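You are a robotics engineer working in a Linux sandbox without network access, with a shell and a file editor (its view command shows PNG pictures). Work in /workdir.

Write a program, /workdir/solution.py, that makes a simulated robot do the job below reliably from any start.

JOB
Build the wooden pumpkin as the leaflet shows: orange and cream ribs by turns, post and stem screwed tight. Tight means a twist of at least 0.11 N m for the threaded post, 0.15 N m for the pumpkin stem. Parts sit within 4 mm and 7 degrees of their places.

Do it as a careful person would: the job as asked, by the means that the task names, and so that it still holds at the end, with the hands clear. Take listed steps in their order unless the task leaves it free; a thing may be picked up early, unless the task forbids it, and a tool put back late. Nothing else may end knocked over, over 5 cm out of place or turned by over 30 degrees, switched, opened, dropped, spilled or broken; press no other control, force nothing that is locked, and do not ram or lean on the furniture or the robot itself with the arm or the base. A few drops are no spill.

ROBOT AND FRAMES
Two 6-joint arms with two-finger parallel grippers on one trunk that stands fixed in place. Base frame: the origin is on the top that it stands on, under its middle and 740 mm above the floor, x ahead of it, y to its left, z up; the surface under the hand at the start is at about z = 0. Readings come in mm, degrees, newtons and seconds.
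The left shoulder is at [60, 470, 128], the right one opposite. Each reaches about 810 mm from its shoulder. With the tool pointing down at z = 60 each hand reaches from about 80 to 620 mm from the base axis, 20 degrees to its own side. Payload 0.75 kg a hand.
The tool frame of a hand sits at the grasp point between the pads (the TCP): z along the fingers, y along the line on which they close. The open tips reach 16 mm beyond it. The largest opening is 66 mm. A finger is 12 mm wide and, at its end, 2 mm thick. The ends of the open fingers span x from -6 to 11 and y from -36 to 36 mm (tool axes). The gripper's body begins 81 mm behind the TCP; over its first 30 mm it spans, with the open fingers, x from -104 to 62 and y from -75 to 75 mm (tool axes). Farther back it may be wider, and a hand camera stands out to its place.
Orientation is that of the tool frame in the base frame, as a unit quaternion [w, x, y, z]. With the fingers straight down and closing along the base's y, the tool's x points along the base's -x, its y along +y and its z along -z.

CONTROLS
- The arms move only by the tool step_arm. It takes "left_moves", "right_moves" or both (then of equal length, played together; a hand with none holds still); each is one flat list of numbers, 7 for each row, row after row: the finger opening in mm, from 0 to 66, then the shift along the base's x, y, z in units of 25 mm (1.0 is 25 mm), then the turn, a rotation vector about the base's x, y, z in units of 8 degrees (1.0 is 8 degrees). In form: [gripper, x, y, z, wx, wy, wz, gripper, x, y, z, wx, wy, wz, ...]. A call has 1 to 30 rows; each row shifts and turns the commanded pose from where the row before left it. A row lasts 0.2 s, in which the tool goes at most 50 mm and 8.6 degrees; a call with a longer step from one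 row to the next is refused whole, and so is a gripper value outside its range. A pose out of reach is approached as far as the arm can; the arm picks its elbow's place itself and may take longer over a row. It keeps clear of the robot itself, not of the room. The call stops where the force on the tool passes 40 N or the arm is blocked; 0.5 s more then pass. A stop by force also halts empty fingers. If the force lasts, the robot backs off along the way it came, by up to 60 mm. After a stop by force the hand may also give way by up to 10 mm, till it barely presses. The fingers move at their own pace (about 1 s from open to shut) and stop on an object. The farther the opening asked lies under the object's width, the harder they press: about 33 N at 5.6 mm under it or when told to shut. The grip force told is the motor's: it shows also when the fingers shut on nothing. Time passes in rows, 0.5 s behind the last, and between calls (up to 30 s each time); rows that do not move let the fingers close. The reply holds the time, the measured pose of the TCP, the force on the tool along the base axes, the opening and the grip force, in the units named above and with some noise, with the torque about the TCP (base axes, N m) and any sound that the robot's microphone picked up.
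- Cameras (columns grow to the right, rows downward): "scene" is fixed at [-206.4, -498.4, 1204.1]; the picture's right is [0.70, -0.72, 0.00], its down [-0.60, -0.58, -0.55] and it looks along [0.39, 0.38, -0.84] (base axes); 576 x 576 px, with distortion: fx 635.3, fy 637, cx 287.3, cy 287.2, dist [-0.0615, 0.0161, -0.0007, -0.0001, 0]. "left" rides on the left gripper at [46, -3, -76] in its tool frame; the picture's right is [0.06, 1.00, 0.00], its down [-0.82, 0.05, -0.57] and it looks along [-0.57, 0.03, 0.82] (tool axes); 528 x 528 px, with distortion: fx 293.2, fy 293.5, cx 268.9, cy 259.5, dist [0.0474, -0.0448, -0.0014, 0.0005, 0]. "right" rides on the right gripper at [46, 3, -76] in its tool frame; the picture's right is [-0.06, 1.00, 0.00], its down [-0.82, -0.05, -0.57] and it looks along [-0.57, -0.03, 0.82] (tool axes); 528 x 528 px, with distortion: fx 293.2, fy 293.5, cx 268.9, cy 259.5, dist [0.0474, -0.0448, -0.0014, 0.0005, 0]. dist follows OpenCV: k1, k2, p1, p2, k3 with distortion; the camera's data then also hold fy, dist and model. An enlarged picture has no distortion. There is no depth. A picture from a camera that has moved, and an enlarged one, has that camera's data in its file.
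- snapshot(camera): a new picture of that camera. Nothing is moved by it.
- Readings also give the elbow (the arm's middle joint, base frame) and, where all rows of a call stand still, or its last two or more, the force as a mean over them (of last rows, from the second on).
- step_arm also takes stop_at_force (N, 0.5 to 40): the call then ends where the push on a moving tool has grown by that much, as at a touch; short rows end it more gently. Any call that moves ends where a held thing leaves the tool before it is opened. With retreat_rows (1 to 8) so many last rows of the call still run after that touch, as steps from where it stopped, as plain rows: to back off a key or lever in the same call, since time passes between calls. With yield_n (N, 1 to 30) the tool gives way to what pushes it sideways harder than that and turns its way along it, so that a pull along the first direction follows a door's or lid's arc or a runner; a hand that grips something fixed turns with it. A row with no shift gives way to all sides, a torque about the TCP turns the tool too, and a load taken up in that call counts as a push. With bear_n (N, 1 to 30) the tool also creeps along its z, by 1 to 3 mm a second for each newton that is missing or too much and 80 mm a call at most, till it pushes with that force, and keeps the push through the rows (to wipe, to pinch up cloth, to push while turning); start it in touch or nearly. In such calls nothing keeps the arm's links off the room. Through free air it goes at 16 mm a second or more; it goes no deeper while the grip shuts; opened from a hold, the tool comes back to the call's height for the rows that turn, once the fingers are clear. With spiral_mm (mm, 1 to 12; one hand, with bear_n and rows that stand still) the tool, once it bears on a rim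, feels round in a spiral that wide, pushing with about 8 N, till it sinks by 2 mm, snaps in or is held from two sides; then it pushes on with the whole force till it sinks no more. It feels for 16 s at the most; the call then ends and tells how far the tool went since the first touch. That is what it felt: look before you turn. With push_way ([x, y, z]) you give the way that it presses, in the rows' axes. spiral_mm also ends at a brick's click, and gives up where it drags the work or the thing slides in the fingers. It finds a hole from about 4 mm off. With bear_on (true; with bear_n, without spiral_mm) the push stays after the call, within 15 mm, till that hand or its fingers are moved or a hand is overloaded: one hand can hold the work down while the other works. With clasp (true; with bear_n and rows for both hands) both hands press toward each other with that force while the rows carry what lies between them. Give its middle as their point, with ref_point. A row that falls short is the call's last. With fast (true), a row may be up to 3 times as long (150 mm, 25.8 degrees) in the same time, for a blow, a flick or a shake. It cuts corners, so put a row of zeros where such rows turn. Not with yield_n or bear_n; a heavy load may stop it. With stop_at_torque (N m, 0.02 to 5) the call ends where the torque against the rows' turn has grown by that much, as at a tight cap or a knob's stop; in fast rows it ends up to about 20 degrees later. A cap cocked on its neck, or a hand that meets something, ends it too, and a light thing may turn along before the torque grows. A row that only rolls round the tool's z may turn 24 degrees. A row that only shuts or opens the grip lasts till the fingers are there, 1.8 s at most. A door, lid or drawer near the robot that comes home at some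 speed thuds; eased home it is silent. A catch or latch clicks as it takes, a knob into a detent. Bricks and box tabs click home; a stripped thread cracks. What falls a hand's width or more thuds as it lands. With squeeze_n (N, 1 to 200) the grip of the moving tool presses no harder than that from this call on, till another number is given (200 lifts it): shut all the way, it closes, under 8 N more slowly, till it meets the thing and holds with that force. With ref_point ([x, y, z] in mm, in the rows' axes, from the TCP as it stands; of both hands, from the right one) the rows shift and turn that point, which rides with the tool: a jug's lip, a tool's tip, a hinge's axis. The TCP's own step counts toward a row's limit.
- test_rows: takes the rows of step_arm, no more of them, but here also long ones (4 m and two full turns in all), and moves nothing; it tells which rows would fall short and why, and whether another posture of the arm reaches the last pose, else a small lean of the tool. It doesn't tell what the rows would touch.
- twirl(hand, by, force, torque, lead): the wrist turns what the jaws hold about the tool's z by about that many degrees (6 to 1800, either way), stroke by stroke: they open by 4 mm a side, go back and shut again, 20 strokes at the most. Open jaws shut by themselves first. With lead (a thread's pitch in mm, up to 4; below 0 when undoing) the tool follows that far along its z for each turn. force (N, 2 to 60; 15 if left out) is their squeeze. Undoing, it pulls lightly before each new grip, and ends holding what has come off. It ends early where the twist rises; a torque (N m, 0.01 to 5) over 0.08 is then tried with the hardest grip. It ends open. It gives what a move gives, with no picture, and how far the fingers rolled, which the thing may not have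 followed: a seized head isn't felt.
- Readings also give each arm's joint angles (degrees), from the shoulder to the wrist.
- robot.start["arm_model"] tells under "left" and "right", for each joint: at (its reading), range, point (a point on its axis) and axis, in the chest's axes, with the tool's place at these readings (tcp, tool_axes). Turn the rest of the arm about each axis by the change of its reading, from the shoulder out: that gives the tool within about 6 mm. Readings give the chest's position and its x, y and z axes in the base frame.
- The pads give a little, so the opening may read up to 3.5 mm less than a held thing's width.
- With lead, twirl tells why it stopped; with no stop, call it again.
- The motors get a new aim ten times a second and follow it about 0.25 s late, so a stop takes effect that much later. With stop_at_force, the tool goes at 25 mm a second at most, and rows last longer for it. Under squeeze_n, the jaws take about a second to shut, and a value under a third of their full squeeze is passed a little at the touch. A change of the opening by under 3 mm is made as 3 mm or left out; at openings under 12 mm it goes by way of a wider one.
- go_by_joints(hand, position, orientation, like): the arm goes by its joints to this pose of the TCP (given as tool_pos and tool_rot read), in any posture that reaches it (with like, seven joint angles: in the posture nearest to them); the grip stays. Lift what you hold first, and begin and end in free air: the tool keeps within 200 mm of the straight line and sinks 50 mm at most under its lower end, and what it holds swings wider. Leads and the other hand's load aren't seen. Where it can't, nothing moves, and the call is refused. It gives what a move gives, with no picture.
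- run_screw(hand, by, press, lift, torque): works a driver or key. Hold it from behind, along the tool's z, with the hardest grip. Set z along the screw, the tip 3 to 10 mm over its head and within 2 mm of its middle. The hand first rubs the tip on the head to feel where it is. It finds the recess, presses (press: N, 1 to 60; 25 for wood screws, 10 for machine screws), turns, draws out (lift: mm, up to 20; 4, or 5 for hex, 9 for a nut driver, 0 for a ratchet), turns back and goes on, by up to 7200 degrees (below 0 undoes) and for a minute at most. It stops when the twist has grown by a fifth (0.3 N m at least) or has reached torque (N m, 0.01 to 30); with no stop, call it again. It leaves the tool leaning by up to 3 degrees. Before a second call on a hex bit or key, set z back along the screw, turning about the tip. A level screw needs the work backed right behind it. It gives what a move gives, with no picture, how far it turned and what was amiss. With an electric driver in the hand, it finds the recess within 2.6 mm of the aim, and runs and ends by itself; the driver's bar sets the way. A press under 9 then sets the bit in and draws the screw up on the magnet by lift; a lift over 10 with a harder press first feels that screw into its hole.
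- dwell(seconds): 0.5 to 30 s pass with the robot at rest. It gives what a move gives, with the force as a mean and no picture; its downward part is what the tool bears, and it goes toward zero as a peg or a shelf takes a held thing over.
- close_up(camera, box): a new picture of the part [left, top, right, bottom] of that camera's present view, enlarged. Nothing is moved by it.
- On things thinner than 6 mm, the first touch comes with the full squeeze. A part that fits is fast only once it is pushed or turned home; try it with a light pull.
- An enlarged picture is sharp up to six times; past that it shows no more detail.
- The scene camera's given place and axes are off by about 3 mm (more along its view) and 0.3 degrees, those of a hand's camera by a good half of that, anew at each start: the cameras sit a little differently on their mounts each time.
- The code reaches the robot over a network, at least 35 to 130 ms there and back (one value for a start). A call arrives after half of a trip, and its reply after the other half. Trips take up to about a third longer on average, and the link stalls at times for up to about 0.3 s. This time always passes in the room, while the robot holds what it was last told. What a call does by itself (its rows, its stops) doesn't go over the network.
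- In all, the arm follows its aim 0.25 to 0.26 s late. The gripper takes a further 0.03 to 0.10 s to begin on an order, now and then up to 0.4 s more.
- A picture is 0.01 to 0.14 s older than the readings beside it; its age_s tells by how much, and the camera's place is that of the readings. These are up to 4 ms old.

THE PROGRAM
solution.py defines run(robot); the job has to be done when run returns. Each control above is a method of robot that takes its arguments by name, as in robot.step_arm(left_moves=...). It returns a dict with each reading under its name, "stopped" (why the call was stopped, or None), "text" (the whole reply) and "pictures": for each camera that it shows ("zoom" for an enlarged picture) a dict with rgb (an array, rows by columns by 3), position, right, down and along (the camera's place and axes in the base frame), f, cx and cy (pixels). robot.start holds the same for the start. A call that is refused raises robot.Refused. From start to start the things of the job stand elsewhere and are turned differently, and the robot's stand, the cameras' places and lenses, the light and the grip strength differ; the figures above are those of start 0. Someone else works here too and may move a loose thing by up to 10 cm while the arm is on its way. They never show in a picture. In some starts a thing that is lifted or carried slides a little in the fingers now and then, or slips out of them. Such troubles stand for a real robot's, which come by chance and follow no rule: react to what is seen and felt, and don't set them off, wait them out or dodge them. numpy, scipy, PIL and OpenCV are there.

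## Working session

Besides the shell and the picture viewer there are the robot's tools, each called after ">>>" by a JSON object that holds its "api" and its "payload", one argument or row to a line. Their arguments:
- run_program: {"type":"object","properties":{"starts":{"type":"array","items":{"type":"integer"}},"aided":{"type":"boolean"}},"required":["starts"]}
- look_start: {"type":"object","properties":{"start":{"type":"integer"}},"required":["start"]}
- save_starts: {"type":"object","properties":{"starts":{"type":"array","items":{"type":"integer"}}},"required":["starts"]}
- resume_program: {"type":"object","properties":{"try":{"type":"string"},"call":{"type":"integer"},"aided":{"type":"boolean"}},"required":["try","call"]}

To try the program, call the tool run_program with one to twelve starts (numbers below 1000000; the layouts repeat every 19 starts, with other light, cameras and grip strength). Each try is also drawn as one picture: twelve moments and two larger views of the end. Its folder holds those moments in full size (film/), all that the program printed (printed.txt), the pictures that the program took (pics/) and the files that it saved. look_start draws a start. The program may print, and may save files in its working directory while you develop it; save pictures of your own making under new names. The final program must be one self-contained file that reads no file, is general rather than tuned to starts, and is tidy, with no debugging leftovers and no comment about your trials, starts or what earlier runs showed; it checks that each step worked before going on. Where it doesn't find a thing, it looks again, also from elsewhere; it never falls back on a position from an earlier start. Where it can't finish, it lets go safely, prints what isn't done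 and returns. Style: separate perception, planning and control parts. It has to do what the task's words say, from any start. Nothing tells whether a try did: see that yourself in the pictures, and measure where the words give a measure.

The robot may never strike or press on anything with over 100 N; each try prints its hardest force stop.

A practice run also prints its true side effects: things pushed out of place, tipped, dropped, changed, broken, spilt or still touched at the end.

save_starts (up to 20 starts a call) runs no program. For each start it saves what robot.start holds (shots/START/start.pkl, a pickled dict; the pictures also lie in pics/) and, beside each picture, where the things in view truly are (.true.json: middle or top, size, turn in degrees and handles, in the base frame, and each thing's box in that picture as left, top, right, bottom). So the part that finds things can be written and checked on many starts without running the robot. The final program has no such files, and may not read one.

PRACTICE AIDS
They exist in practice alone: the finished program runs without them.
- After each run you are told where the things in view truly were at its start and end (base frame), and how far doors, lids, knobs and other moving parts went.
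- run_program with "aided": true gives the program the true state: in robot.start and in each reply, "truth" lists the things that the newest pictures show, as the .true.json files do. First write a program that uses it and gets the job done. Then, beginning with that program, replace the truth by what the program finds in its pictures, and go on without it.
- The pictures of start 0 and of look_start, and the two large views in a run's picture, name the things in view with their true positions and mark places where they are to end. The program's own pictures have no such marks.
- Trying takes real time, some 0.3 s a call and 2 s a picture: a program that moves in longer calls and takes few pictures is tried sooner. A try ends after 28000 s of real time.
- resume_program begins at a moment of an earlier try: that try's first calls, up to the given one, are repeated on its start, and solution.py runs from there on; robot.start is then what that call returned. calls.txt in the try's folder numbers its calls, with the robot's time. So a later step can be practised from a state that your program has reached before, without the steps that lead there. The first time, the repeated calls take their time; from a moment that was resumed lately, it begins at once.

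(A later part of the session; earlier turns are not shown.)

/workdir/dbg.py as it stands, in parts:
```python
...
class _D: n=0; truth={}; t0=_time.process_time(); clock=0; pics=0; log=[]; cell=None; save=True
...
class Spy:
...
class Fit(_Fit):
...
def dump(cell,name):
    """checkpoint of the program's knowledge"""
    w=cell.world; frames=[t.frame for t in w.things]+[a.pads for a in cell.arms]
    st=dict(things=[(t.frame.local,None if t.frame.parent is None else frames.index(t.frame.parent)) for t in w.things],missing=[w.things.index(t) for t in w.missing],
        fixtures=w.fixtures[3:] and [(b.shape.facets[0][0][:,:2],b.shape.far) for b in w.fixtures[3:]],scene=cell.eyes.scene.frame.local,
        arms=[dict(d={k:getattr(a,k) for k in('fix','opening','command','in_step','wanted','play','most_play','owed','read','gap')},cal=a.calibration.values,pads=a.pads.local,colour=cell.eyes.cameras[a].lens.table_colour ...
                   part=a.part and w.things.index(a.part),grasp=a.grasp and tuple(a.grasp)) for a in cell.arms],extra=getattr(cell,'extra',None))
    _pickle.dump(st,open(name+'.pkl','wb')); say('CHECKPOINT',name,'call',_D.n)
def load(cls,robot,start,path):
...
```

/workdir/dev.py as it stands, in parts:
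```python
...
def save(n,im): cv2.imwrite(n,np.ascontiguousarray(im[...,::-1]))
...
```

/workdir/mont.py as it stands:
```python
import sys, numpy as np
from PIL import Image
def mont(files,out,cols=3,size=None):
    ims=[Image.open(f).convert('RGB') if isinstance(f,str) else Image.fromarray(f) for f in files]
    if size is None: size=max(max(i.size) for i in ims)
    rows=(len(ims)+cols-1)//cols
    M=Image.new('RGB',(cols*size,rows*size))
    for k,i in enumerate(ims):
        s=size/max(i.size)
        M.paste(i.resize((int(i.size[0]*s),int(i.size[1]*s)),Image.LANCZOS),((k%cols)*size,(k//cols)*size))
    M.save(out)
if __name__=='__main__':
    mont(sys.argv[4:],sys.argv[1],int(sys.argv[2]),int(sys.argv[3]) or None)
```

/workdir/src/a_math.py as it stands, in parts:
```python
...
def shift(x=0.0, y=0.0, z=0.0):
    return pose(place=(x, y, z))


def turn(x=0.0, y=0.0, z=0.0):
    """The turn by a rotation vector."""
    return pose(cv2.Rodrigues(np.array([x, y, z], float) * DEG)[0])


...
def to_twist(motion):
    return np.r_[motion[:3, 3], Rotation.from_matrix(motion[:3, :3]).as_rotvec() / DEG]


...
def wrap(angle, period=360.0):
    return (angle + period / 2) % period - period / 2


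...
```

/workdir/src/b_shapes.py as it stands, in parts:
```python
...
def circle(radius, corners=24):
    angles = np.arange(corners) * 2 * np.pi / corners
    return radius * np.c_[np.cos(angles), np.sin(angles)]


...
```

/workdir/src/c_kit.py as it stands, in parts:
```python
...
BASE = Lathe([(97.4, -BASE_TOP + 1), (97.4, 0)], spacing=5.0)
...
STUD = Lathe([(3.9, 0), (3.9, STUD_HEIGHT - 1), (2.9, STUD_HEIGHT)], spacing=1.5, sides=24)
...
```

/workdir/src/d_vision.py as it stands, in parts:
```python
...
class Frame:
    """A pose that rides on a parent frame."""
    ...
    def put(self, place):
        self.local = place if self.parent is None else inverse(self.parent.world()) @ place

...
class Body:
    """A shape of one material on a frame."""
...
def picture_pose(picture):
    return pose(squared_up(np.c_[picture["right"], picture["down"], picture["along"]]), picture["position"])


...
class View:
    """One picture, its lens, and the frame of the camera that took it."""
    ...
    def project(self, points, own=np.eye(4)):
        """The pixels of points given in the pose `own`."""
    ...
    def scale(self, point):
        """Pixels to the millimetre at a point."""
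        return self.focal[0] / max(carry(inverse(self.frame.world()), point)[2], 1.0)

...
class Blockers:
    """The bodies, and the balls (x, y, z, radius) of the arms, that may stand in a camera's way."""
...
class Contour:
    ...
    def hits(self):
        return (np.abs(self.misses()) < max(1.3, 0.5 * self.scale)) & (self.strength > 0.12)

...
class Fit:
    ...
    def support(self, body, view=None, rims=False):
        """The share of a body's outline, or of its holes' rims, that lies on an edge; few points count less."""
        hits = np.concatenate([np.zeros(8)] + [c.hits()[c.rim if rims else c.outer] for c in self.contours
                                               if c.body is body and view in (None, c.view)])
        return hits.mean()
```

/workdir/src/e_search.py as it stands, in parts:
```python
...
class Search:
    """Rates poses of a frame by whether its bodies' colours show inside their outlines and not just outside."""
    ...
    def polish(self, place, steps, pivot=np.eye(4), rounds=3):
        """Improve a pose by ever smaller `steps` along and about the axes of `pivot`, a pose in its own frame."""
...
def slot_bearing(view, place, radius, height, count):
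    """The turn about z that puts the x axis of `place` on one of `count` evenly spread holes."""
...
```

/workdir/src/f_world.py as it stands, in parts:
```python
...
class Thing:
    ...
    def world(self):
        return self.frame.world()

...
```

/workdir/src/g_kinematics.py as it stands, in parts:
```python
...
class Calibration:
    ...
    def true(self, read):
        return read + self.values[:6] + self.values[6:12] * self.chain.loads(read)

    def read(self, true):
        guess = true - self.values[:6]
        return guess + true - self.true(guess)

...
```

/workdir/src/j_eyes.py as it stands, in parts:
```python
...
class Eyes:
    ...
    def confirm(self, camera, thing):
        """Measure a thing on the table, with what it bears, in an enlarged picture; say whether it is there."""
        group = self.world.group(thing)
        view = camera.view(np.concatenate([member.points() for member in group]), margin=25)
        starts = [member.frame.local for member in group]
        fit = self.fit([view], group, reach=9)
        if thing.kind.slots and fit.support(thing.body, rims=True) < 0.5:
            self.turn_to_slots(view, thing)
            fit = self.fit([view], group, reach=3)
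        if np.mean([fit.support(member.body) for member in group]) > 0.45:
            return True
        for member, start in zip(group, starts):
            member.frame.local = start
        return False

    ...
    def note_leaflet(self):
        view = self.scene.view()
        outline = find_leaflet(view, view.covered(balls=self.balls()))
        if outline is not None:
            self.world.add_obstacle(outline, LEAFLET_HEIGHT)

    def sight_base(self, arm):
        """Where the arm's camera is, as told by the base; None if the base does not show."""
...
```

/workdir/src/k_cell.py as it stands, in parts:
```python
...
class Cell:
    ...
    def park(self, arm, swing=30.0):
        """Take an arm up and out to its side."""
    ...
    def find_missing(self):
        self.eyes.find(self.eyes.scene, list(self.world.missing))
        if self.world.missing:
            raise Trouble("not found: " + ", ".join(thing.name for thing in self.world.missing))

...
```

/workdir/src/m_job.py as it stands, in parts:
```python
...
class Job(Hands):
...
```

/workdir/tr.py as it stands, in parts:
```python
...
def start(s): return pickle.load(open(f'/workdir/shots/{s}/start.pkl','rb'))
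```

```bash
cd /workdir; cat dbg.py x7.py mk.sh vs.py p1.py a10.py; ls runs | tail -20; ls runs/030_start6 | head -30
```

```text
# ---- development aids ----
import time as _time, pickle as _pickle, os as _os, traceback as _tb
np.set_printoptions(linewidth=220, suppress=True, precision=2)
class _D: n=0; truth={}; t0=_time.process_time(); clock=0; pics=0; log=[]; cell=None; save=True
def say(*a): print(f"[{_D.n:3d} {_D.clock:5.0f}s cpu{_time.process_time()-_D.t0:4.0f}]", *a, flush=True)
class Spy:
    def __init__(s, robot): s.r=robot; s.start=robot.start; s.Refused=robot.Refused; s._truth(robot.start)
    def _truth(s, r):
        t=r.get('truth')
        if t: _D.truth=t['things'] if isinstance(t,dict) else t
    def __getattr__(s, name):
        def call(**k):
            r=getattr(s.r,name)(**k); _D.n+=1; _D.clock=r.get('clock',_D.clock); s._truth(r); _D.last=r
            if 'right_ft_torque' in r: _D.move=r
            if r.get('stopped'): say('STOPPED',name,r['stopped'])
            for a in r:
                if a not in('stopped','text','truth','pictures','taken','clock') and not a.startswith(('left_','right_','chest')) and 'joints allow' not in a and 'times;' not in a: say('NOTE',name,a,':',r[a])
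            return r
        return call
def _overlay(fit,view,size=528):
    im=view.rgb.copy(); 
    for c in fit.contours:
        if c.view is not view: continue
        uv=view.project(c.points,c.body.world())
        for p,o in zip(uv,c.hits()): cv2.circle(im,tuple(np.round(p*16).astype(int)),14,(0,255,0) if o else (255,0,255),-1,cv2.LINE_AA,4)
    return cv2.resize(im,(size,size),interpolation=cv2.INTER_AREA)
_Fit=Fit
class Fit(_Fit):
    def __init__(s,views,bodies,slacks,blockers,reach=6.0):
        _Fit.__init__(s,views,bodies,slacks,blockers,reach)
        names={}
        if _D.cell:
            names={t.frame:t.name for t in _D.cell.world.things}
            for a in _D.cell.arms: names[a.tool]=a.side; names[a.pads]='pads'
        _D.pics+=1; tag=f'f{_D.n:04d}_{_D.pics}'
        big=[(names.get(f,'cam'),c) for f,c in zip(s.frames,s.changes) if np.abs(c).max()>0.6]
        say('  fit',tag,' '.join(f"{names.get(b.frame,'?').split()[-1]}:"+'/'.join(f'{s.support(b,v):.2f}' for v in views) for b in bodies if b.material),'|',' '.join(f'{n}{np.round(c,1)}' for n,c in big))
        if _D.save: cv2.imwrite(tag+'.jpg',np.hstack([_overlay(s,v) for v in views])[...,::-1],[cv2.IMWRITE_JPEG_QUALITY,88])
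_cell_init=Cell.__init__
def _ci(s,robot): _D.cell=s; _cell_init(s,robot)
Cell.__init__=_ci
def trace(cls,*names):
    for name in names:
        def wrap_(f,name=name):
            def g(s,*a,**k):
                say(name,*[getattr(x,'name',getattr(x,'side','')) for x in (s,*a) if hasattr(x,'name') or hasattr(x,'side')])
                try: return f(s,*a,**k)
                except Trouble as e: say('TROUBLE in',name,':',e); raise
            return g
        setattr(cls,name,wrap_(getattr(cls,name)))
def truth(*words):
    for t in _D.truth:
        if any(w in t['name'] for w in words): say('  truth',t['name'],t['centre'],'yaw',t['yaw'],'tilt',t['tilt'],t['foot_top_z'])
def show_world(cell):
    for t in cell.world.things:
        if t.frame.parent is None: say('  world',t.name,t.world()[:3,3],round(bearing(t.world()[:,0]),1),'MISSING' if t in cell.world.missing else '')
_calibrate=calibrate
def calibrate(sightings,base):
    p,m=_calibrate(sightings,base); say('  calib',p[:2,3],round(bearing(p[:,0]),2),m,sightings[-1].calibration.values); return p,m
def dump(cell,name):
    """checkpoint of the program's knowledge"""
    w=cell.world; frames=[t.frame for t in w.things]+[a.pads for a in cell.arms]
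    st=dict(things=[(t.frame.local,None if t.frame.parent is None else frames.index(t.frame.parent)) for t in w.things],missing=[w.things.index(t) for t in w.missing],
        fixtures=w.fixtures[3:] and [(b.shape.facets[0][0][:,:2],b.shape.far) for b in w.fixtures[3:]],scene=cell.eyes.scene.frame.local,
        arms=[dict(d={k:getattr(a,k) for k in('fix','opening','command','in_step','wanted','play','most_play','owed','read','gap')},cal=a.calibration.values,pads=a.pads.local,colour=cell.eyes.cameras[a].lens.table_colour,
                   part=a.part and w.things.index(a.part),grasp=a.grasp and tuple(a.grasp)) for a in cell.arms],extra=getattr(cell,'extra',None))
    _pickle.dump(st,open(name+'.pkl','wb')); say('CHECKPOINT',name,'call',_D.n)
def load(cls,robot,start,path):
    spy=Spy(robot); spy.start=_pickle.load(open(f'/workdir/shots/{start}/start.pkl','rb')); cell=cls(spy); st=_pickle.load(open(path,'rb'))
    w=cell.world; frames=[t.frame for t in w.things]+[a.pads for a in cell.arms]
    for t,(l,p) in zip(w.things,st['things']): t.frame.local=l; t.frame.parent=None if p is None else frames[p]
    w.missing=[w.things[k] for k in st['missing']]
    for o,h in st['fixtures']: w.add_obstacle(o,h)
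    cell.eyes.scene.frame.local=st['scene']; cell.extra=st['extra']
    for a,d in zip(cell.arms,st['arms']):
        a.__dict__.update(d['d']); a.calibration.values=d['cal']; a.pads.local=d['pads']; cell.eyes.cameras[a].lens.table_colour=d['colour']
        a.part=None if d['part'] is None else w.things[d['part']]; a.grasp=d['grasp'] and Grasp(*d['grasp']); a.refresh()
    return cell
_creep=Arm.creep; _D.creeps=[]
def _cr(s,step,point=(0,0,0),free=False):
    c0,r0,p0=s.command,s.read,carry(s.tool.world(),point); _creep(s,step,point,free)
    _D.creeps.append((_D.n,s.side,free,c0,r0,s.command,s.read,np.array(step,float),carry(s.tool.world(),point)-p0,s.most_play))
    if len(_D.creeps)%20==0: _pickle.dump(_D.creeps,open('creeps.pkl','wb'))
Arm.creep=_cr
def after(cls,name,show):
    f=getattr(cls,name)
    def g(s,*a,**k):
        n=_D.n; r=f(s,*a,**k); t=show(s,r,_D.n-n,*a,**k)
        if t: say(*t)
        return r
    setattr(cls,name,g)
def _rel(part,onto,seat): return to_twist(inverse(onto.world()@seat)@part.world())
after(Hands,'gauge',lambda s,fit,n,part,onto,seat,loose=():('   gauge',s.offset(part,onto,seat),_rel(part,onto,seat)[3:],f'sup {fit.support(part.body):.2f}',*[to_twist(a.pads.local) for a in s.arms if a.part]))
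after(Hands,'press_in',lambda s,r,n,arm,*a:('   pressed',round(r,1),'calls',n,arm.force,arm.most_play))
after(Hands,'seated',lambda s,r,n,part,onto,seat:('   SEATED' if r else '   NOT-SEATED',part.name,_rel(part,onto,seat)))
after(Hands,'stroke',lambda s,r,n,arm,fr,goal,snug:('   stroke',round(r,3),'friction',round(fr,3),'calls',n,'gap',arm.gap))
after(Arm,'take',lambda s,r,n,*a:('   took',s.gap,_D.move[s.side+'_finger_force']))
trace(Hands,'pick','hover','release','screw_down')
def run(robot):
    c=Job(Spy(robot)); w=c.world
    try:
        _D.save=False; c.survey(); _D.save=True; dump(c,'survey')
        seat=c.mount(w.post,w.base,[np.eye(4)]); c.tighten(w.post,w.base,np.eye(4),POST_TWIST); dump(c,'post')
        sl=c.share_slots(); c.extra=[sl[r] for r in w.ribs]
        for k,r in enumerate(sorted(w.ribs,key=lambda r:r.material!='orange')): c.mount(r,w.base,[SLOTS[sl[r]]]); dump(c,f'rib{k}')
        c.mount(w.crown,w.post,[turn(z=45*sl[r])@shift(z=CROWN_SEAT) for r in w.ribs if r.material=='orange']); dump(c,'crown')
        c.mount(w.stem,w.post,[shift(z=CROWN_SEAT+21)]); dump(c,'stem'); c.tighten(w.stem,w.post,shift(z=CROWN_SEAT+21),STEM_TWIST); dump(c,'tight')
        for k,l in enumerate(w.leaves): c.mount(l,w.crown,[turn(z=180*k)@shift(21,0,21)])
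        for a in c.arms: c.park(a)
    except Exception: print(_tb.format_exc()[-900:])
    print(' '*1500)
#!/bin/bash
# build an experiment: library files + script
cat "$@" > /workdir/solution.py
import sys,cv2,glob,numpy as np
d=sorted(glob.glob('runs/*'))[-1] if not sys.argv[1].startswith('runs') else sys.argv.pop(1)
ims=[cv2.imread(f) for t in sys.argv[1:] for f in sorted(glob.glob(f'{d}/f{int(t):04d}_*.jpg'))[-1:]]
w=max(i.shape[1] for i in ims)
rows=[];cur=[]
tiles=[i[:,k:k+528] for i in ims for k in range(0,i.shape[1],528)]
c=3 if len(tiles)>2 else len(tiles)
while len(tiles)%c: tiles.append(tiles[0]*0)
cv2.imwrite('m.png',np.vstack([np.hstack(tiles[k:k+c]) for k in range(0,len(tiles),c)]))
import sys,time; exec(''.join(open(f).read() for f in sorted(__import__('glob').glob('src/[a-y]_*.py'))))
import pickle,glob,json
np.set_printoptions(precision=2,suppress=True,linewidth=200)
def say(*a): print(*a)
class R: pass
def offline(s):
    r=R(); r.start=pickle.load(open(f'shots/{s}/start.pkl','rb')); c=Job(r); w=c.world
    T=[t for f in glob.glob(f'shots/{s}/pics/*.true.json') for t in json.load(open(f))['things']]
    names={'round pumpkin base':w.base,'long rib rack':w.holders[0],'short rib rack':w.holders[1],'leaf block':w.holders[2],'green crown':w.crown,'pumpkin stem':w.stem}
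    for t in T:
        if t['name'] in names:
            W=shift(*t['centre'])@turn(z=t['yaw']); n=t['name']
            names[n].frame.local=W@shift(z=5) if 'base' in n else W@turn(z=-90)@shift(z=-11) if 'rack' in n or 'block' in n else W@shift(z=-t['size'][2]/2)
            if names[n] in w.missing: w.missing.remove(names[n])
    return c
if __name__=='__main__':
  for s in map(int,sys.argv[1:]):
    c=offline(s); w=c.world; t0=time.time(); out=[]
    print('start',s,w.base.world()[:2,3],'missing',[t.name for t in w.missing])
    def do(part,onto,seats):
        if w.carrier(part) in w.missing: out.append(part.name+':?')
        else:
            p=c.plan(part,[onto.world()@x for x in seats]); out.append(f"{part.name}:{p.arm and p.arm.side[0]}{p.cost:.1f}/{p.grasp and 180-tilt(p.grasp.place) or 0:.0f}")
        part.frame.parent,part.frame.local=onto.frame,seats[0]
        if part in w.missing: w.missing.remove(part)
        if part.kind.round: out.append(str([round(float(min((h.cost for h in holds(a.chain,part.kind,part.kind.grasps[:1],[shift(z=5)@part.world()],0)[0]),default=np.inf)),1) for a in c.arms]))
    do(w.post,w.base,[np.eye(4)])
    sl=c.share_slots()
    for r in sorted(w.ribs,key=lambda r:r.material!='orange'): do(r,w.base,[SLOTS[sl[r]]])
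    do(w.crown,w.post,[turn(z=45*sl[r])@shift(z=116) for r in w.ribs if r.material=='orange'])
    do(w.stem,w.post,[shift(z=137)])
    for k,l in enumerate(w.leaves): do(l,w.crown,[turn(z=180*k)@shift(21,0,21)])
    print(' '.join(out).replace('orange rib','o').replace('cream rib','c'),f'{time.time()-t0:.0f}s')
import sys; exec(''.join(open(f).read() for f in sorted(__import__('glob').glob('src/[a-f]_*.py'))))
import json,pickle
from PIL import Image
np.set_printoptions(precision=2,suppress=True,linewidth=200)
def pic(f):
    d=json.load(open(f+'.json')); d['rgb']=np.array(Image.open(f+'.png').convert('RGB')); return d
p=pic('runs/029_start4/pics/015_zoom'); print({k:v for k,v in p.items() if k!='rgb'})
st=pickle.load(open('shots/4/start.pkl','rb')); v0=View(st['pictures']['scene'],Frame(picture_pose(st['pictures']['scene'])))
v=View(p,Frame(picture_pose(p)),v0.table_colour)
ims=[]
for prof in ([(29,0),(29,21)],[(28.2,0),(29,0.8),(29,20.2),(28.2,21)],[(27.5,0),(29,1.5),(29,19.5),(27.5,21)]):
    C=Lathe(prof,spacing=2.0).add_hole(circle(4.6),21,kind=Shape.OPENING)
    for k in range(2): C.add_hole(rectangle(21-4.9,21+4.9,-3.3,3.3),21,turn(z=180*k),spacing=1.0,kind=Shape.OPENING)
    fr=Frame(shift(303,141)@turn(z=-120)); b=Body(C,fr,'green')
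    sc,pl=Search(v,fr,[b]).polish(fr.world(),(6,6,0,0,0,0)); fr.put(pl@turn(z=wrap(slot_bearing(v,pl,21,21,2),180)))
    for reach in (9,3):
        fit=Fit([v],[b],{fr:(reach,reach,0,0,0,2*reach)},Blockers([b]),reach); print(fit.support(b),fit.support(b,rims=True),to_twist(fr.world()))
    im=cv2.resize(v.rgb,None,fx=3,fy=3,interpolation=cv2.INTER_CUBIC)
    for c in fit.contours:
        for q,o in zip(v.project(c.points,b.world()),c.hits()): cv2.circle(im,tuple(np.round((q+0.5)*3*16-8).astype(int)),24,(0,255,0) if o else (255,0,255),-1,cv2.LINE_AA,4)
    m=(v.project([0,0,10],b.world())*3).astype(int); ims.append(im[m[1]-260:m[1]+260,m[0]-260:m[0]+260])
Image.fromarray(np.hstack(ims)).save('m.png')
019_start1
020_start1
021_start1
022_start1
023_start1
024_start1
025_start1
026_start1
027_start1
028_start1
029_start0
029_start2
029_start3
029_start4
030_start0
030_start2
030_start3
030_start4
030_start5
030_start6
calls.txt
film
film.png
pics
printed.txt
solution.py
```

```bash
cd /workdir; cat runs/030_start6/printed.txt | cut -c1-260; ls runs/030_start6/pics; echo; cat runs/030_start4/printed.txt | cut -c1-260 | tail -40
```

```text
[  7    11s cpu  11]   fit f0007_1 base:0.41 | base[-0.5 -0.2  0.   0.   0.  -2.6]
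[  8    11s cpu  15]   fit f0008_2 rack:0.70 rib:0.90 rib:0.91 rib:0.92 rib:0.84 post:0.86 | long rack[ 1.8  3.5  0.  -0.   0.   0.1] orange rib[ 0.4 -0.6  1.2  0.3 -0.7  0. ] orange rib[ 0.6 -0.5  1.   0.2 -0.6 -0.1] cream rib[ 0.4 -0.3  0.7  0.2 -0.5 -0.5] c
[  9    11s cpu  18]   fit f0009_3 rack:0.72 rib:0.91 rib:0.89 rib:0.91 rib:0.91 | short rack[ 0.6  0.8  0.   0.   0.  -1.1] orange rib[-0.2 -0.7  0.4  0.1 -0.  -0. ]
[ 10    11s cpu  18]   fit f0010_4 stem:0.76 | stem[ 0.8 -0.9  0.  -0.  -0.   0. ]
[ 11    11s cpu  19]   fit f0011_5 block:0.89 leaf:0.81 leaf:0.84 | leaf block[-0.2  1.2  0.  -0.   0.  -0.5] leaf[ 0.3 -0.6  0.2 -1.3  3.  -0.2] leaf[ 0.2 -0.4  0.2 -1.3  3.2 -0.2]
[ 12    11s cpu  19]   fit f0012_6 crown:0.90 | crown[ 0.9 -2.6  0.   0.  -0.  11.7]
[ 12    11s cpu  19]   fit f0012_7 crown:0.89 | crown[-0.1  0.1  0.  -0.  -0.   2.2]
Traceback (most recent call last):
  File "solution.py", line 1932, in run
    _D.save=False; c.survey(); _D.save=True; dump(c,'survey')
                   ~~~~~~~~^^
  File "solution.py", line 1569, in survey
    self.find_missing()
    ~~~~~~~~~~~~~~~~~^^
  File "solution.py", line 1580, in find_missing
    raise Trouble("not found: " + ", ".join(thing.name for thing in self.world.missing))
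<run_path>.Trouble: not found: base

                                                                                                                                                                                                                                                                    
000_left.json
000_left.png
000_right.json
000_right.png
000_scene.json
000_scene.png
007_scene.json
007_scene.png
008_scene.json
008_scene.png
009_zoom.json
009_zoom.png
011_zoom.json
011_zoom.png
012_zoom.json
012_zoom.png
014_zoom.json
014_zoom.png
015_zoom.json
015_zoom.png
016_zoom.json
016_zoom.png

[ 28    71s cpu  21]   calib [225.56 -43.13] -16.08 [2.89 3.58 3.34 2.2  1.75 1.11 0.96] [ 1.11 -0.57  0.27  0.83 -2.54 -1.59  0.    0.02  0.01  0.13 -0.05  0.   -0.71 -0.11 -0.64 -0.3  -0.1  -0.07]
[ 30    76s cpu  21]   fit f0030_23 base:0.91 | cam[ 0.  -2.  -2.5  0.  -0.1  0.5]
[ 30    76s cpu  21]   fit f0030_24 base:0.91 | 
[ 30    76s cpu  21]   calib [225.99 -43.1 ] -16.02 [2.86 3.58 3.38 2.17 1.73 2.06 2.25 1.4 ] [ 1.   -0.6   0.02  0.61 -2.17 -1.49  0.    0.03 -0.01  0.15 -0.14  0.    0.33 -1.12  0.14 -0.33 -0.05 -0.04]
[ 33    88s cpu  22]   fit f0033_25 base:0.88 | cam[ 2.4 -1.3  0.2 -0.3 -0.4 -0.1]
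[ 33    88s cpu  22]   fit f0033_26 base:0.88 | 
[ 33    88s cpu  22]   calib [225.66 -43.21] -16.06 [2.86 3.58 3.38 2.17 1.73 2.72 1.87 1.78 2.83] [ 1.04 -0.55  0.01  0.61 -2.13 -1.4  -0.    0.04 -0.01  0.23 -0.18 -0.    0.78 -0.86 -0.21 -0.35 -0.12 -0.1 ]
[ 36    99s cpu  22]   fit f0036_27 base:0.92 | cam[ 1.3 -1.2 -0.8 -0.2 -0.1 -0.1]
[ 36    99s cpu  22]   fit f0036_28 base:0.92 | 
[ 36    99s cpu  23]   calib [225.76 -42.84] -16.07 [2.95 3.6  3.25 2.25 1.8  2.65 1.96 1.96 2.6  1.87] [ 1.05 -0.4  -0.06  0.65 -2.13 -1.4  -0.    0.03 -0.02  0.44 -0.23 -0.    0.94 -0.92 -0.46 -0.36 -0.14 -0.11]
[ 39   108s cpu  23]   fit f0039_29 base:0.94 | cam[ 7.9 -2.6  0.4  0.1 -1.  -1.3]
[ 40   108s cpu  23]   fit f0040_30 rack:0.01 rib:0.28 rib:0.17 rib:0.08 rib:0.18 post:0.37 | long rack[-1.1 -5.1  0.  -0.  -0.   3.5] orange rib[ 0.   0.1 -0.3 -2.   0.3  0.3] orange rib[-0.  -0.1  0.3  1.2 -0.3  0.6] cream rib[-0.1  0.  -0.  -0.7 -1.1 -0. ] 
[ 41   108s cpu  23]   fit f0041_31 rack:0.48 rib:0.46 rib:0.45 rib:0.46 rib:0.03 | short rack[-8.6 -7.6 -0.  -0.  -0.   1.6] cream rib[-0.   0.3  0.1 -0.8  0.   0.9]
[ 42   108s cpu  23]   fit f0042_32 block:0.77 leaf:0.82 leaf:0.84 | leaf block[-4.6 -5.3 -0.  -0.   0.   1.6] leaf[ 0.  -0.1  0.1 -1.5  3.   0.1] leaf[ 0.  -0.1  0.  -1.4  3.   0.2]
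[ 43   108s cpu  23]   fit f0043_33 crown:0.86 | crown[ 6.6 11.3 -0.   0.  -0.   1.5]
[ 44   108s cpu  24]   fit f0044_34 stem:0.87 | stem[2.6 7.8 0.  0.  0.  5.5]
[ 44   108s cpu  24] CHECKPOINT survey call 44
[ 44   108s cpu  24] pick left post
[ 46   115s cpu  24]   fit f0046_35 rack:0.09 rib:0.23 rib:0.25 rib:0.33 rib:0.34 post:0.34 | long rack[-0.3  1.4 -0.  -0.   0.   1.1] post[-0.2  0.  -0.1 -0.2  0.6 -0. ]
[ 46   115s cpu  24]   fit f0046_36 rack:0.13 rib:0.23 rib:0.27 rib:0.40 rib:0.32 post:0.42 | long rack[ 2.5  3.5  0.  -0.  -0.   2.3] cream rib[-0.  -0.   0.   0.7  0.6  0.5] post[ 0.   0.1  0.1 -2.4 -0.   0. ] left[ 0.4 -0.   0.6  0.1  0.3 -0.1]
[ 49   122s cpu  25]   fit f0049_37 rack:0.06 rib:0.00 rib:0.03 rib:0.17 rib:0.30 post:0.37 | cream rib[ 0.   0.1 -0.   0.4 -0.5  1. ]
[ 49   122s cpu  25]   fit f0049_38 rack:0.05 rib:0.00 rib:0.07 rib:0.13 rib:0.31 post:0.31 | long rack[ 0. -1. -0. -0.  0. -1.] cream rib[ 0.  -0.   0.1  0.5  0.6 -0.1]
[ 49   122s cpu  25] TROUBLE in pick : the post is not where it was
Traceback (most recent call last):
  File "solution.py", line 1933, in run
    seat=c.mount(w.post,w.base,[np.eye(4)]); c.tighten(w.post,w.base,np.eye(4),POST_TWIST); dump(c,'post')
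  File "solution.py", line 1804, in mount
    self.pick(plan.arm, part, plan.grasp)
    ~~~~~~~~~^^^^^^^^^^^^^^^^^^^^^^^^^^^^
  File "solution.py", line 1877, in g
    try: return f(s,*a,**k)
                ~^^^^^^^^^^
  File "solution.py", line 1663, in pick
    self.reach_for(arm, part, grasp)
    ~~~~~~~~~~~~~~^^^^^^^^^^^^^^^^^^
  File "solution.py", line 1657, in reach_for
    raise Trouble(f"the {part.name} is not where it was")
<run_path>.Trouble: the post is not where it was

                                                                                                                                                                                                                                                                    
```

```bash
cd /workdir; head -22 runs/030_start4/printed.txt | cut -c1-300; ls runs/030_start4/pics | grep png | tr '\n' ' '; python mont.py m.png 3 528 runs/030_start6/pics/008_scene.png runs/030_start6/pics/009_zoom.png runs/030_start4/pics/008_scene.png $(ls runs/030_start4/f0046*.jpg | tail -1) $(ls runs/030_start4/f0049*.jpg | tail -1) $(ls runs/030_start4/pics/*zoom.png | sed -n 9p)
```

```text
[  7     8s cpu  11]   fit f0007_1 base:0.83 | base[ -0.7  -0.3  -0.   -0.    0.  -13.8]
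[  7     8s cpu  12]   fit f0007_2 base:0.81 | 
[  8     8s cpu  14]   fit f0008_3 rack:0.63 rib:0.91 rib:0.89 rib:0.88 rib:0.88 | short rack[ 1.9  1.6 -0.   0.  -0.  -0.4]
[  9     8s cpu  16]   fit f0009_4 rack:0.88 rib:0.92 rib:0.92 rib:0.93 rib:0.92 post:0.86 | long rack[ 0.1  1.8 -0.  -0.  -0.   0.5]
[ 10     8s cpu  17]   fit f0010_5 stem:0.85 | stem[-0.1 -1.1  0.  -0.   0.  -3.1]
[ 11     8s cpu  17]   fit f0011_6 block:0.73 leaf:0.82 leaf:0.85 | leaf block[ 0.8  2.1 -0.  -0.   0.  -1.9] leaf[-0.2 -0.4  0.3 -1.4  2.8 -0.4] leaf[-0.2 -0.6  0.3 -1.2  2.9 -0.3]
[ 12     8s cpu  17]   fit f0012_7 crown:0.85 | crown[-1.5 -2.2 -0.   0.  -0.  -5.1]
[ 12     8s cpu  17]   fit f0012_8 crown:0.77 | 
[ 14    32s cpu  17]   fit f0014_9 base:0.91 | cam[-8.7 22.4  9.3  5.   1.5  0.2]
[ 14    32s cpu  17]   fit f0014_10 base:0.91 | 
[ 14    32s cpu  17]   calib [204.85 -53.21] -17.79 [0.55] [ 0.28  0.    0.02 -2.97  3.48 -3.12 -0.    0.    0.   -0.01  0.01 -0.    0.12  0.55 -0.    0.02  0.01 -0.01]
[ 16    38s cpu  18]   fit f0016_11 base:0.93 | cam[-1.4  0.7 -3.   0.2  0.5 -0.1]
[ 16    38s cpu  18]   fit f0016_12 base:0.93 | 
[ 16    38s cpu  18]   calib [203.64 -52.6 ] -18.09 [1.51 1.63] [ 0.02 -0.14 -0.3  -2.92  4.03 -3.09  0.   -0.   -0.01  0.02  0.05 -0.    0.96 -0.16  3.05 -0.12  0.05  0.01]
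[ 18    42s cpu  18]   fit f0018_13 base:0.94 | cam[-1.7 -5.1 -1.7 -0.7  0.3  0. ]
[ 18    42s cpu  18]   fit f0018_14 base:0.94 | 
[ 18    42s cpu  18]   calib [200.51 -50.15] -19.23 [1.62 2.7  2.42] [ 0.06 -0.25 -0.26 -3.19  4.27 -1.96 -0.    0.03 -0.01 -0.07  0.57 -0.    1.09 -0.98  1.05 -0.31  0.12  0.06]
[ 21    50s cpu  18]   fit f0021_15 base:0.92 | cam[ 0.4  3.9  5.3  0.7 -0.1  0. ]
[ 21    50s cpu  18]   fit f0021_16 base:0.92 | 
[ 21    50s cpu  18]   calib [201.08 -50.51] -18.79 [2.23 3.5  3.28 2.51] [-0.01 -0.18 -0.22 -3.11  4.27 -2.42 -0.    0.02 -0.02  0.37  0.17  0.    1.26 -0.32  0.99 -0.16  0.08  0.03]
[ 23    53s cpu  18]   fit f0023_17 base:0.93 | 
[ 23    53s cpu  19]   fit f0023_18 base:0.93 | 
000_left.png 000_right.png 000_scene.png 006_scene.png 007_scene.png 008_zoom.png 010_zoom.png 011_zoom.png 012_zoom.png 014_zoom.png 015_zoom.png 018_left.png 021_left.png 023_left.png 027_left.png 030_left.png 035_right.png 038_right.png 040_right.png 045_right.png 050_right.png 054_zoom.png 055_zoom.png 056_zoom.png 057_zoom.png 058_zoom.png 059_zoom.png 062_zoom.png 066_zoom.png Traceback (most recent call last):
  File "/workdir/mont.py", line 13, in <module>
    mont(sys.argv[4:],sys.argv[1],int(sys.argv[2]),int(sys.argv[3]) or None)
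    ~~~~^^^^^^^^^^^^^^^^^^^^^^^^^^^^^^^^^^^^^^^^^^^^^^^^^^^^^^^^^^^^^^^^^^^^
  File "/workdir/mont.py", line 4, in mont
    ims=[Image.open(f).convert('RGB') if isinstance(f,str) else Image.fromarray(f) for f in files]
         ~~~~~~~~~~^^^
    fp = builtins.open(filename, "rb")
FileNotFoundError: [Errno 2] No such file or directory: 'runs/030_start4/pics/008_scene.png'
```

View /workdir/m.png

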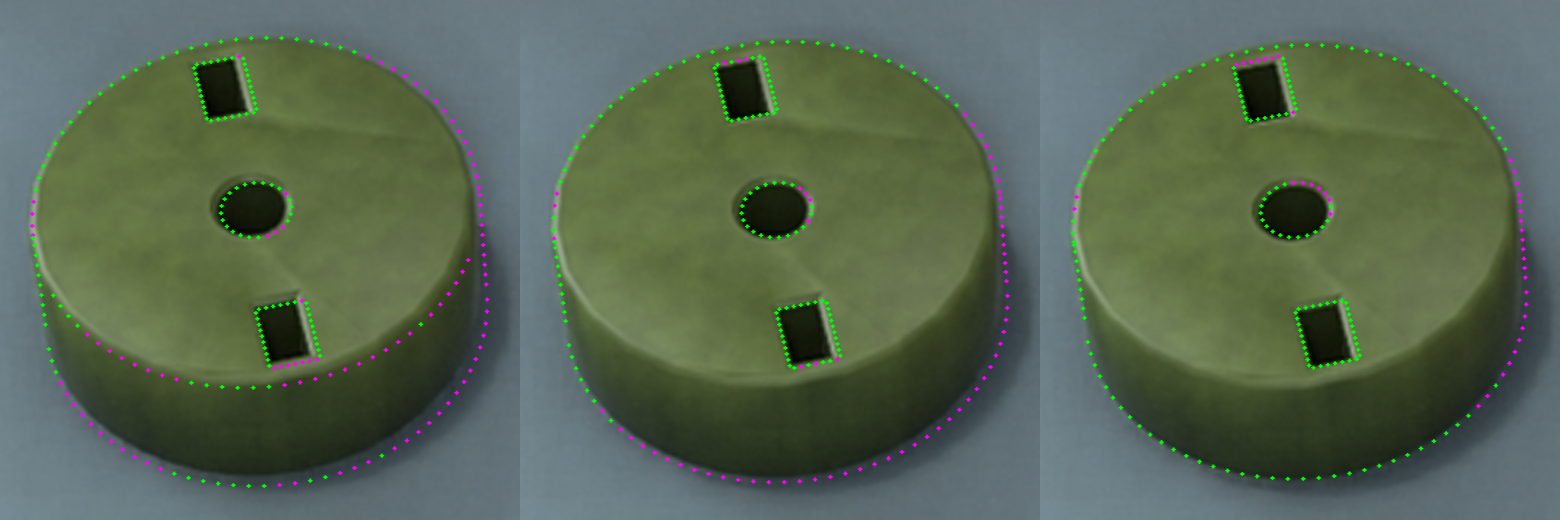

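```bash
cd /workdir; sed -n 22,32p runs/030_start4/printed.txt | cut -c1-300; grep -h -A3 '"round pumpkin base"' shots/4/pics/*scene*.true.json | head; python - <<'E'
import json,glob
for f in glob.glob('shots/4/pics/*scene*.true.json'):
    for t in json.load(open(f))['things']: print(t['name'],t['centre'],t['yaw'])
E
python mont.py m.png 3 528 runs/030_start6/pics/008_scene.png runs/030_start6/pics/009_zoom.png runs/030_start4/pics/007_scene.png runs/030_start4/pics/030_left.png runs/030_start4/pics/035_right.png runs/030_start4/pics/038_right.png
```

```text
[ 23    53s cpu  19]   fit f0023_18 base:0.93 | 
[ 23    53s cpu  19]   calib [201.6  -50.82] -18.65 [2.67 3.58 3.5  2.08 1.65] [-0.01 -0.13 -0.33 -3.09  4.35 -2.57 -0.    0.02 -0.02  0.56  0.04 -0.    1.09 -0.31  1.11 -0.11  0.08  0.03]
[ 26    65s cpu  19]   fit f0026_19 base:0.85 | cam[-12.  -11.6 -10.4  -3.2   0.6   2.7]
[ 26    65s cpu  19]   fit f0026_20 base:0.85 | 
[ 26    65s cpu  20]   calib [221.56 -45.48] -16.41 [2.75 3.56 3.98 1.96 1.54 1.52] [ 1.14 -0.66  0.5   0.49 -2.52 -1.15 -0.   -0.03  0.02 -0.   -0.   -0.    0.52 -3.63 -1.11 -0.07  0.   -0.01]
[ 28    71s cpu  20]   fit f0028_21 base:0.92 | cam[15.1 17.4 -4.4  3.9 -4.8  3.3]
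[ 28    71s cpu  20]   fit f0028_22 base:0.92 | 
[ 28    71s cpu  21]   calib [225.56 -43.13] -16.08 [2.89 3.58 3.34 2.2  1.75 1.11 0.96] [ 1.11 -0.57  0.27  0.83 -2.54 -1.59  0.    0.02  0.01  0.13 -0.05  0.   -0.71 -0.11 -0.64 -0.3  -0.1  -0.07]
[ 30    76s cpu  21]   fit f0030_23 base:0.91 | cam[ 0.  -2.  -2.5  0.  -0.1  0.5]
[ 30    76s cpu  21]   fit f0030_24 base:0.91 | 
[ 30    76s cpu  21]   calib [225.99 -43.1 ] -16.02 [2.86 3.58 3.38 2.17 1.73 2.06 2.25 1.4 ] [ 1.   -0.6   0.02  0.61 -2.17 -1.49  0.    0.03 -0.01  0.15 -0.14  0.    0.33 -1.12  0.14 -0.33 -0.05 -0.04]
{"time_s": 0.0, "things": [{"name": "round pumpkin base", "centre": [226.0, -47.0, 19.0], "size": [195.0, 195.0, 38.0], "yaw": -63.0, "tilt": 0, "foot_top_z": [0.0, 38.0], "box": [232, 312, 325, 399]}, {"name": "orange rib", "centre": [405.0, 426.0, 78.0], "size": [100.0, 6.0, 144.0], "yaw": 164.0, "tilt": 0, "foot_top_z": [6.0, 150.0], "box": [183, 157, 218, 201]}, {"name": "cream rib", "centre": [381.0, 341.0, 78.0], "size": [100.0, 6.0, 144.0], "yaw": 164.0, "tilt": 0, "foot_top_z": [6.0, 150.0], "box": [196, 176, 232, 223]}, {"name": "orange rib", "centre": [393.0, 383.0, 78.0], "size": [100.0, 6.0, 144.0], "yaw": 164.0, "tilt": 0, "foot_top_z": [6.0, 150.0], "box": [189, 166, 224, 211]}, {"name": "cream rib", "centre": [474.0, -237.0, 78.0], "size": [100.0, 6.0, 144.0], "yaw": -168.0, "tilt": 0, "foot_top_z": [6.0, 150.0], "box": [415, 284, 447, 345]}, {"name": "orange rib", "centre": [465.0, -194.0, 78.0], "size": [100.0, 6.0, 144.0], "yaw": -168.0, "tilt": 0, "foot_top_z": [6.0, 150.0], "box": [396, 274, 427, 335]}, {"name": "cream rib", "centre": [369.0, 298.0, 78.0], "size": [100.0, 6.0, 144.0], "yaw": 164.0, "tilt": 0, "foot_top_z": [6.0, 150.0], "box": [202, 187, 239, 236]}, {"name": "orange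 rib", "centre": [483.0, -280.0, 78.0], "size": [100.0, 6.0, 144.0], "yaw": -168.0, "tilt": 0, "foot_top_z": [6.0, 150.0], "box": [434, 293, 468, 355]}, {"name": "cream rib", "centre": [492.0, -324.0, 78.0], "size": [100.0, 6.0, 144.0], "yaw": -168.0, "tilt": 0, "foot_top_z": [6.0, 150.0], "box": [454, 303, 489, 365]}, {"name": "green crown", "centre": [303.0, 141.0, 11.0], "size": [58.0, 58.0, 21.0], "yaw": -120.0, "tilt": 0, "foot_top_z": [0.0, 21.0], "box": [233, 272, 259, 296]}, {"name": "wooden leaf", "centre": [113.0, -254.0, 43.0], "size": [55.0, 6.0, 67.0], "yaw": 180.0, "tilt": 3, "foot_top_z": [8.0, 78.0], "box": [301, 443, 324, 468]}, {"name": "wooden leaf", "centre": [113.0, -298.0, 43.0], "size": [55.0, 6.0, 67.0], "yaw": 180.0, "tilt": 3, "foot_top_z": [8.0, 78.0], "box": [319, 460, 342, 486]}, {"name": "threaded post", "centre": [351.0, 258.0, 81.0], "size": [20.0, 20.0, 150.0], "yaw": 74.0, "tilt": 0, "foot_top_z": [6.0, 157.0], "box": [220, 203, 234, 248]}, {"name": "pumpkin stem", "centre": [214.0, -215.0, 22.0], "size": [25.0, 24.0, 44.0], "yaw": 63.0, "tilt": 0, "foot_top_z": [0.0, 44.0], "box": [327, 401, 339, 419]}, {"name": "long rib rack", "centre": [375.0, 343.0, 11.0], "size": [220.0, 100.0, 22.0], "yaw": -106.0, "tilt": 0, "foot_top_z": [0.0, 22.0], "box": [182, 192, 250, 263]}, {"name": "short rib rack", "centre": [472.0, -260.0, 11.0], "size": [180.0, 100.0, 22.0], "yaw": -78.0, "tilt": 0, "foot_top_z": [0.0, 22.0], "box": [382, 309, 477, 385]}]}
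round pumpkin base [226.0, -47.0, 19.0] -63.0
orange rib [405.0, 426.0, 78.0] 164.0
cream rib [381.0, 341.0, 78.0] 164.0
orange rib [393.0, 383.0, 78.0] 164.0
cream rib [474.0, -237.0, 78.0] -168.0
orange rib [465.0, -194.0, 78.0] -168.0
cream rib [369.0, 298.0, 78.0] 164.0
orange rib [483.0, -280.0, 78.0] -168.0
cream rib [492.0, -324.0, 78.0] -168.0
green crown [303.0, 141.0, 11.0] -120.0
wooden leaf [113.0, -254.0, 43.0] 180.0
wooden leaf [113.0, -298.0, 43.0] 180.0
threaded post [351.0, 258.0, 81.0] 74.0
pumpkin stem [214.0, -215.0, 22.0] 63.0
long rib rack [375.0, 343.0, 11.0] -106.0
short rib rack [472.0, -260.0, 11.0] -78.0
```

View /workdir/m.png

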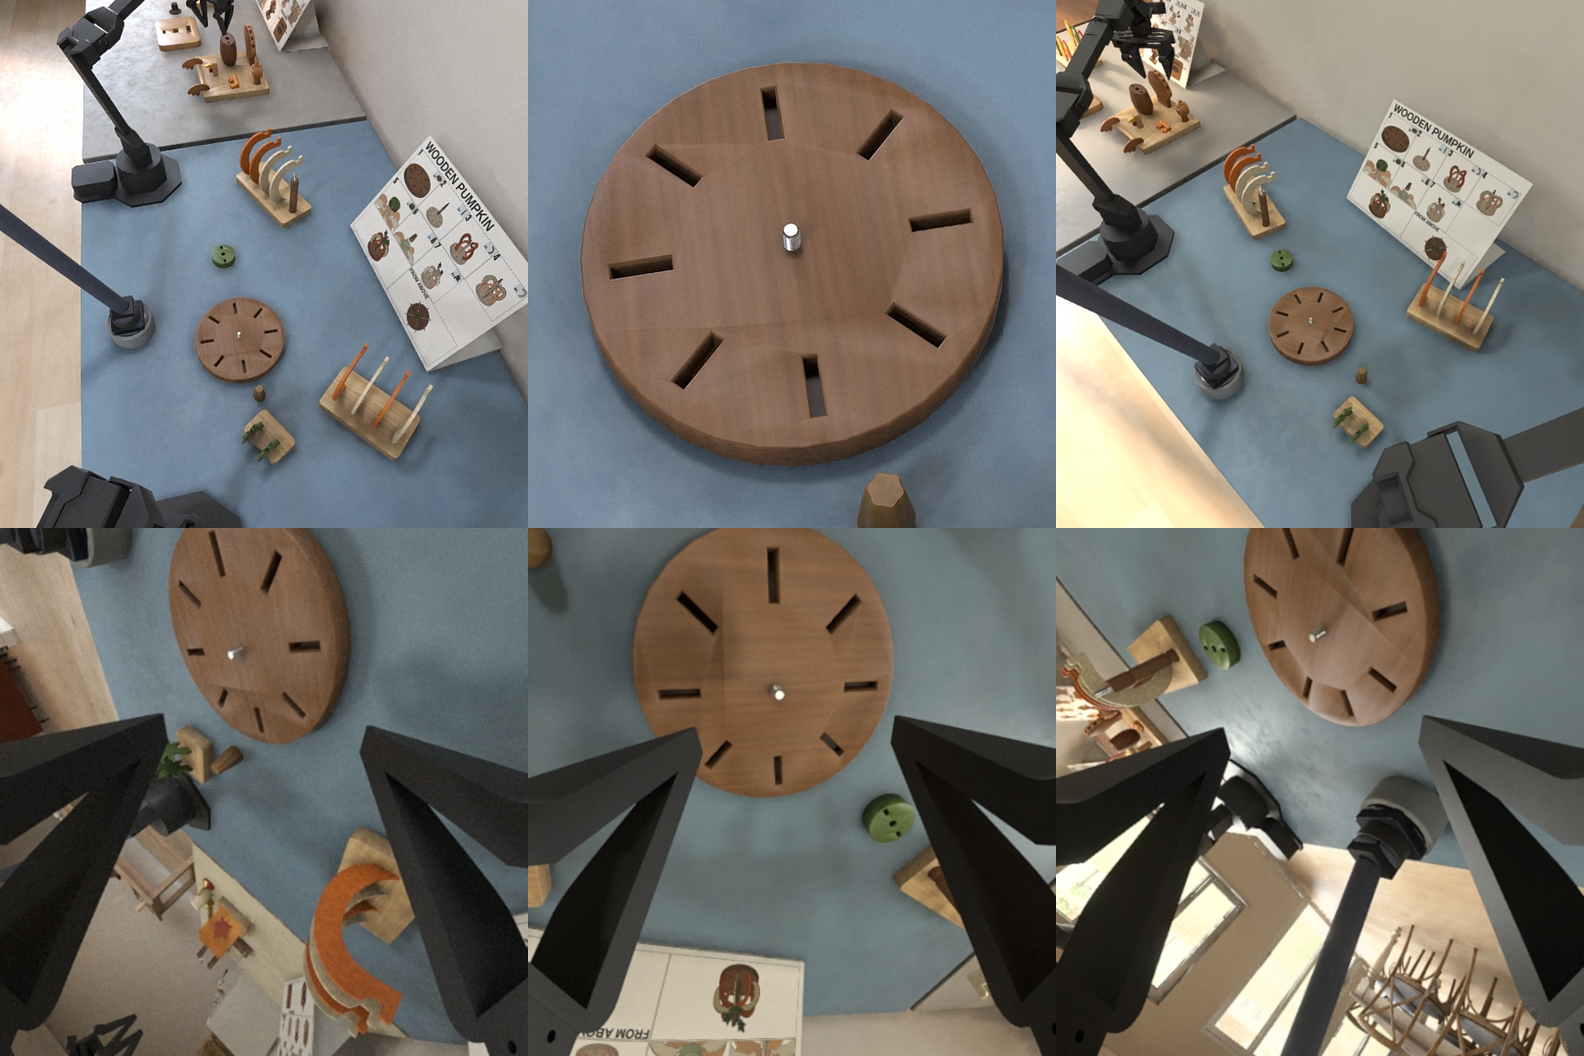

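```bash
cd /workdir; cat > a11.py <<'E'
import sys; exec(''.join(open(f).read() for f in sorted(__import__('glob').glob('src/[a-f]_*.py'))))
import json,pickle
from PIL import Image
np.set_printoptions(precision=2,suppress=True,linewidth=200)
def pic(f):
    d=json.load(open(f+'.json')); d['rgb']=np.array(Image.open(f+'.png').convert('RGB')); return d
def ov(fit,v,k=1):
    im=cv2.resize(v.rgb,None,fx=k,fy=k,interpolation=cv2.INTER_CUBIC)
    for c in fit.contours:
        if c.view is v:
            for q,o in zip(v.project(c.points,c.body.world()),c.hits()): cv2.circle(im,tuple(np.round((q+0.5)*k*16-8).astype(int)),18,(0,255,0) if o else (255,0,255),-1,cv2.LINE_AA,4)
    return im
if __name__=='__main__':
  ims=[]
  for s,f,xy,yaw in ((4,'runs/030_start4/pics/008_zoom',(226,-47),-63),(4,'runs/030_start4/pics/054_zoom',(226,-47),-63),(6,'runs/030_start6/pics/009_zoom',(229,-83),0)):
    p=pic(f); st=pickle.load(open(f'shots/{s}/start.pkl','rb')); v0=View(st['pictures']['scene'],Frame(picture_pose(st['pictures']['scene'])))
    v=View(p,Frame(picture_pose(p)),v0.table_colour)
    fr=Frame(shift(*xy,24)@turn(z=yaw)); bs=[Body(BASE,fr,'walnut'),Body(STUD,fr)]
    sc,pl=Search(v,fr,bs[:1]).polish(fr.world(),(8,8,0,0,0,0)); print(sc,pl[:3,3]); fr.put(pl@turn(z=wrap(slot_bearing(v,pl,70,0,8),45)))
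    for reach in (9,3):
        fit=Fit([v],bs,{fr:(reach,reach,0,0,0,2*reach)},Blockers(bs),reach); print(fit.support(bs[0]),fit.support(bs[0],rims=True),to_twist(fr.world()),v.scale(fr.world()[:3,3]))
    ims.append(cv2.resize(ov(fit,v),(528,528)))
  Image.fromarray(np.hstack(ims)).save('m.png')
E
python a11.py
```

```text
0.8625646233558655 [227.82 -50.56  24.  ]
0.8214285714285714 0.7642857142857142 [227.17 -51.28  24.    -0.     0.   -62.73] 2.3438566175099744
0.8214285714285714 0.7642857142857142 [227.17 -51.28  24.    -0.     0.   -62.73] 2.343857370229537
0.8624994158744812 [227.82 -50.56  24.  ]
0.8357142857142857 0.7678571428571429 [227.23 -51.27  24.    -0.     0.   -62.74] 2.261247315552425
0.8428571428571429 0.7642857142857142 [227.23 -51.27  24.    -0.     0.   -62.74] 2.2612464926818743
0.8908862471580505 [231. -79.  24.]
0.4 0.7714285714285715 [230.48 -79.72  24.     0.     0.    -2.6 ] 2.3468673214038183
0.4 0.775 [230.48 -79.71  24.     0.     0.    -2.6 ] 2.3468599802059553
```

View /workdir/m.png

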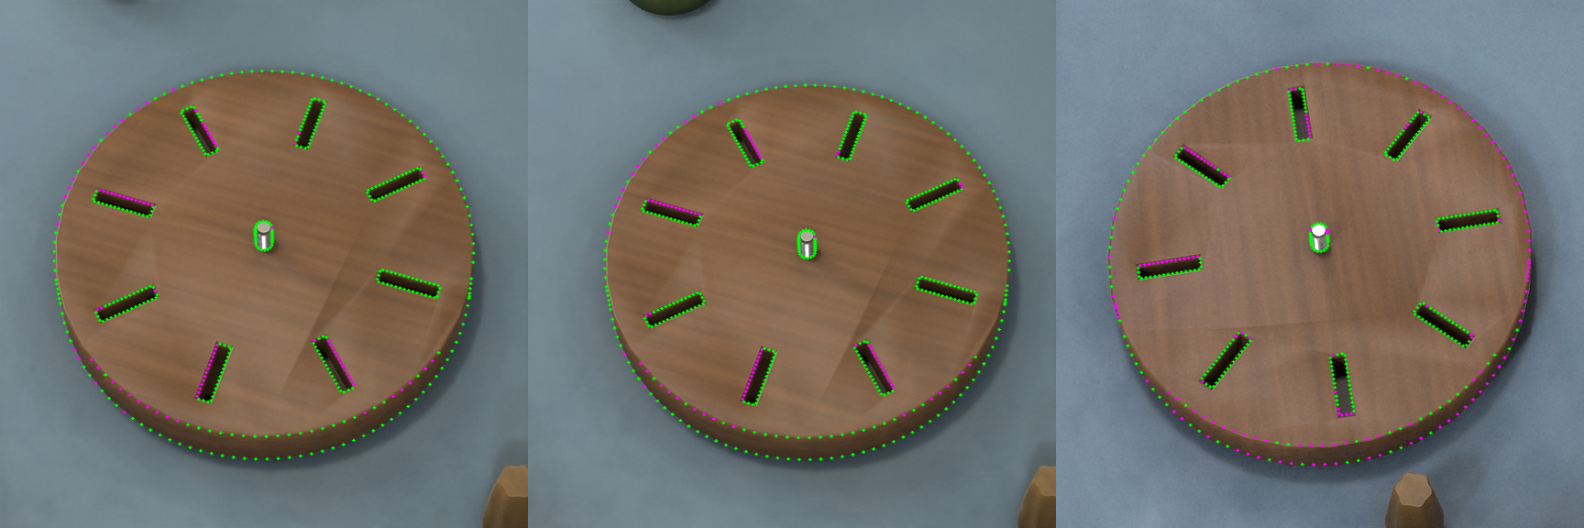

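```bash
cd /workdir; python - <<'E'
import re
p='src/j_eyes.py'; s=open(p).read()
s=s.replace("""        if np.mean([fit.support(member.body) for member in group]) > 0.45:
""","""        if np.mean([max(fit.support(member.body), fit.support(member.body, rims=True)) for member in group]) > 0.45:
""")
open(p,'w').write(s)
E
cat > x9.py <<'E'
def run(robot):
    c=Job(Spy(robot)); w=c.world; _D.save=False
    try:
        for arm in c.arms: c.park(arm)
        c.eyes.note_leaflet(); c.find_missing(); b0=w.base.world().copy(); w0={t.name:t.world().copy() for t in w.things if t.frame.parent is None}
        for arm in c.arms: c.sight_base(arm,wanted=10)
    except Exception: print(_tb.format_exc()[-900:])
    _pickle.dump(dict(b0=b0,w0=w0,s=[([a.calibration for a in c.arms].index(s.calibration),s.read,s.camera,s.covariance) for s in c.sightings]),open('sight.pkl','wb'))
    print('.'*1500)
E
./mk.sh src/[a-y]_*.py dbg.py x9.py
```

```text
(no output)
```

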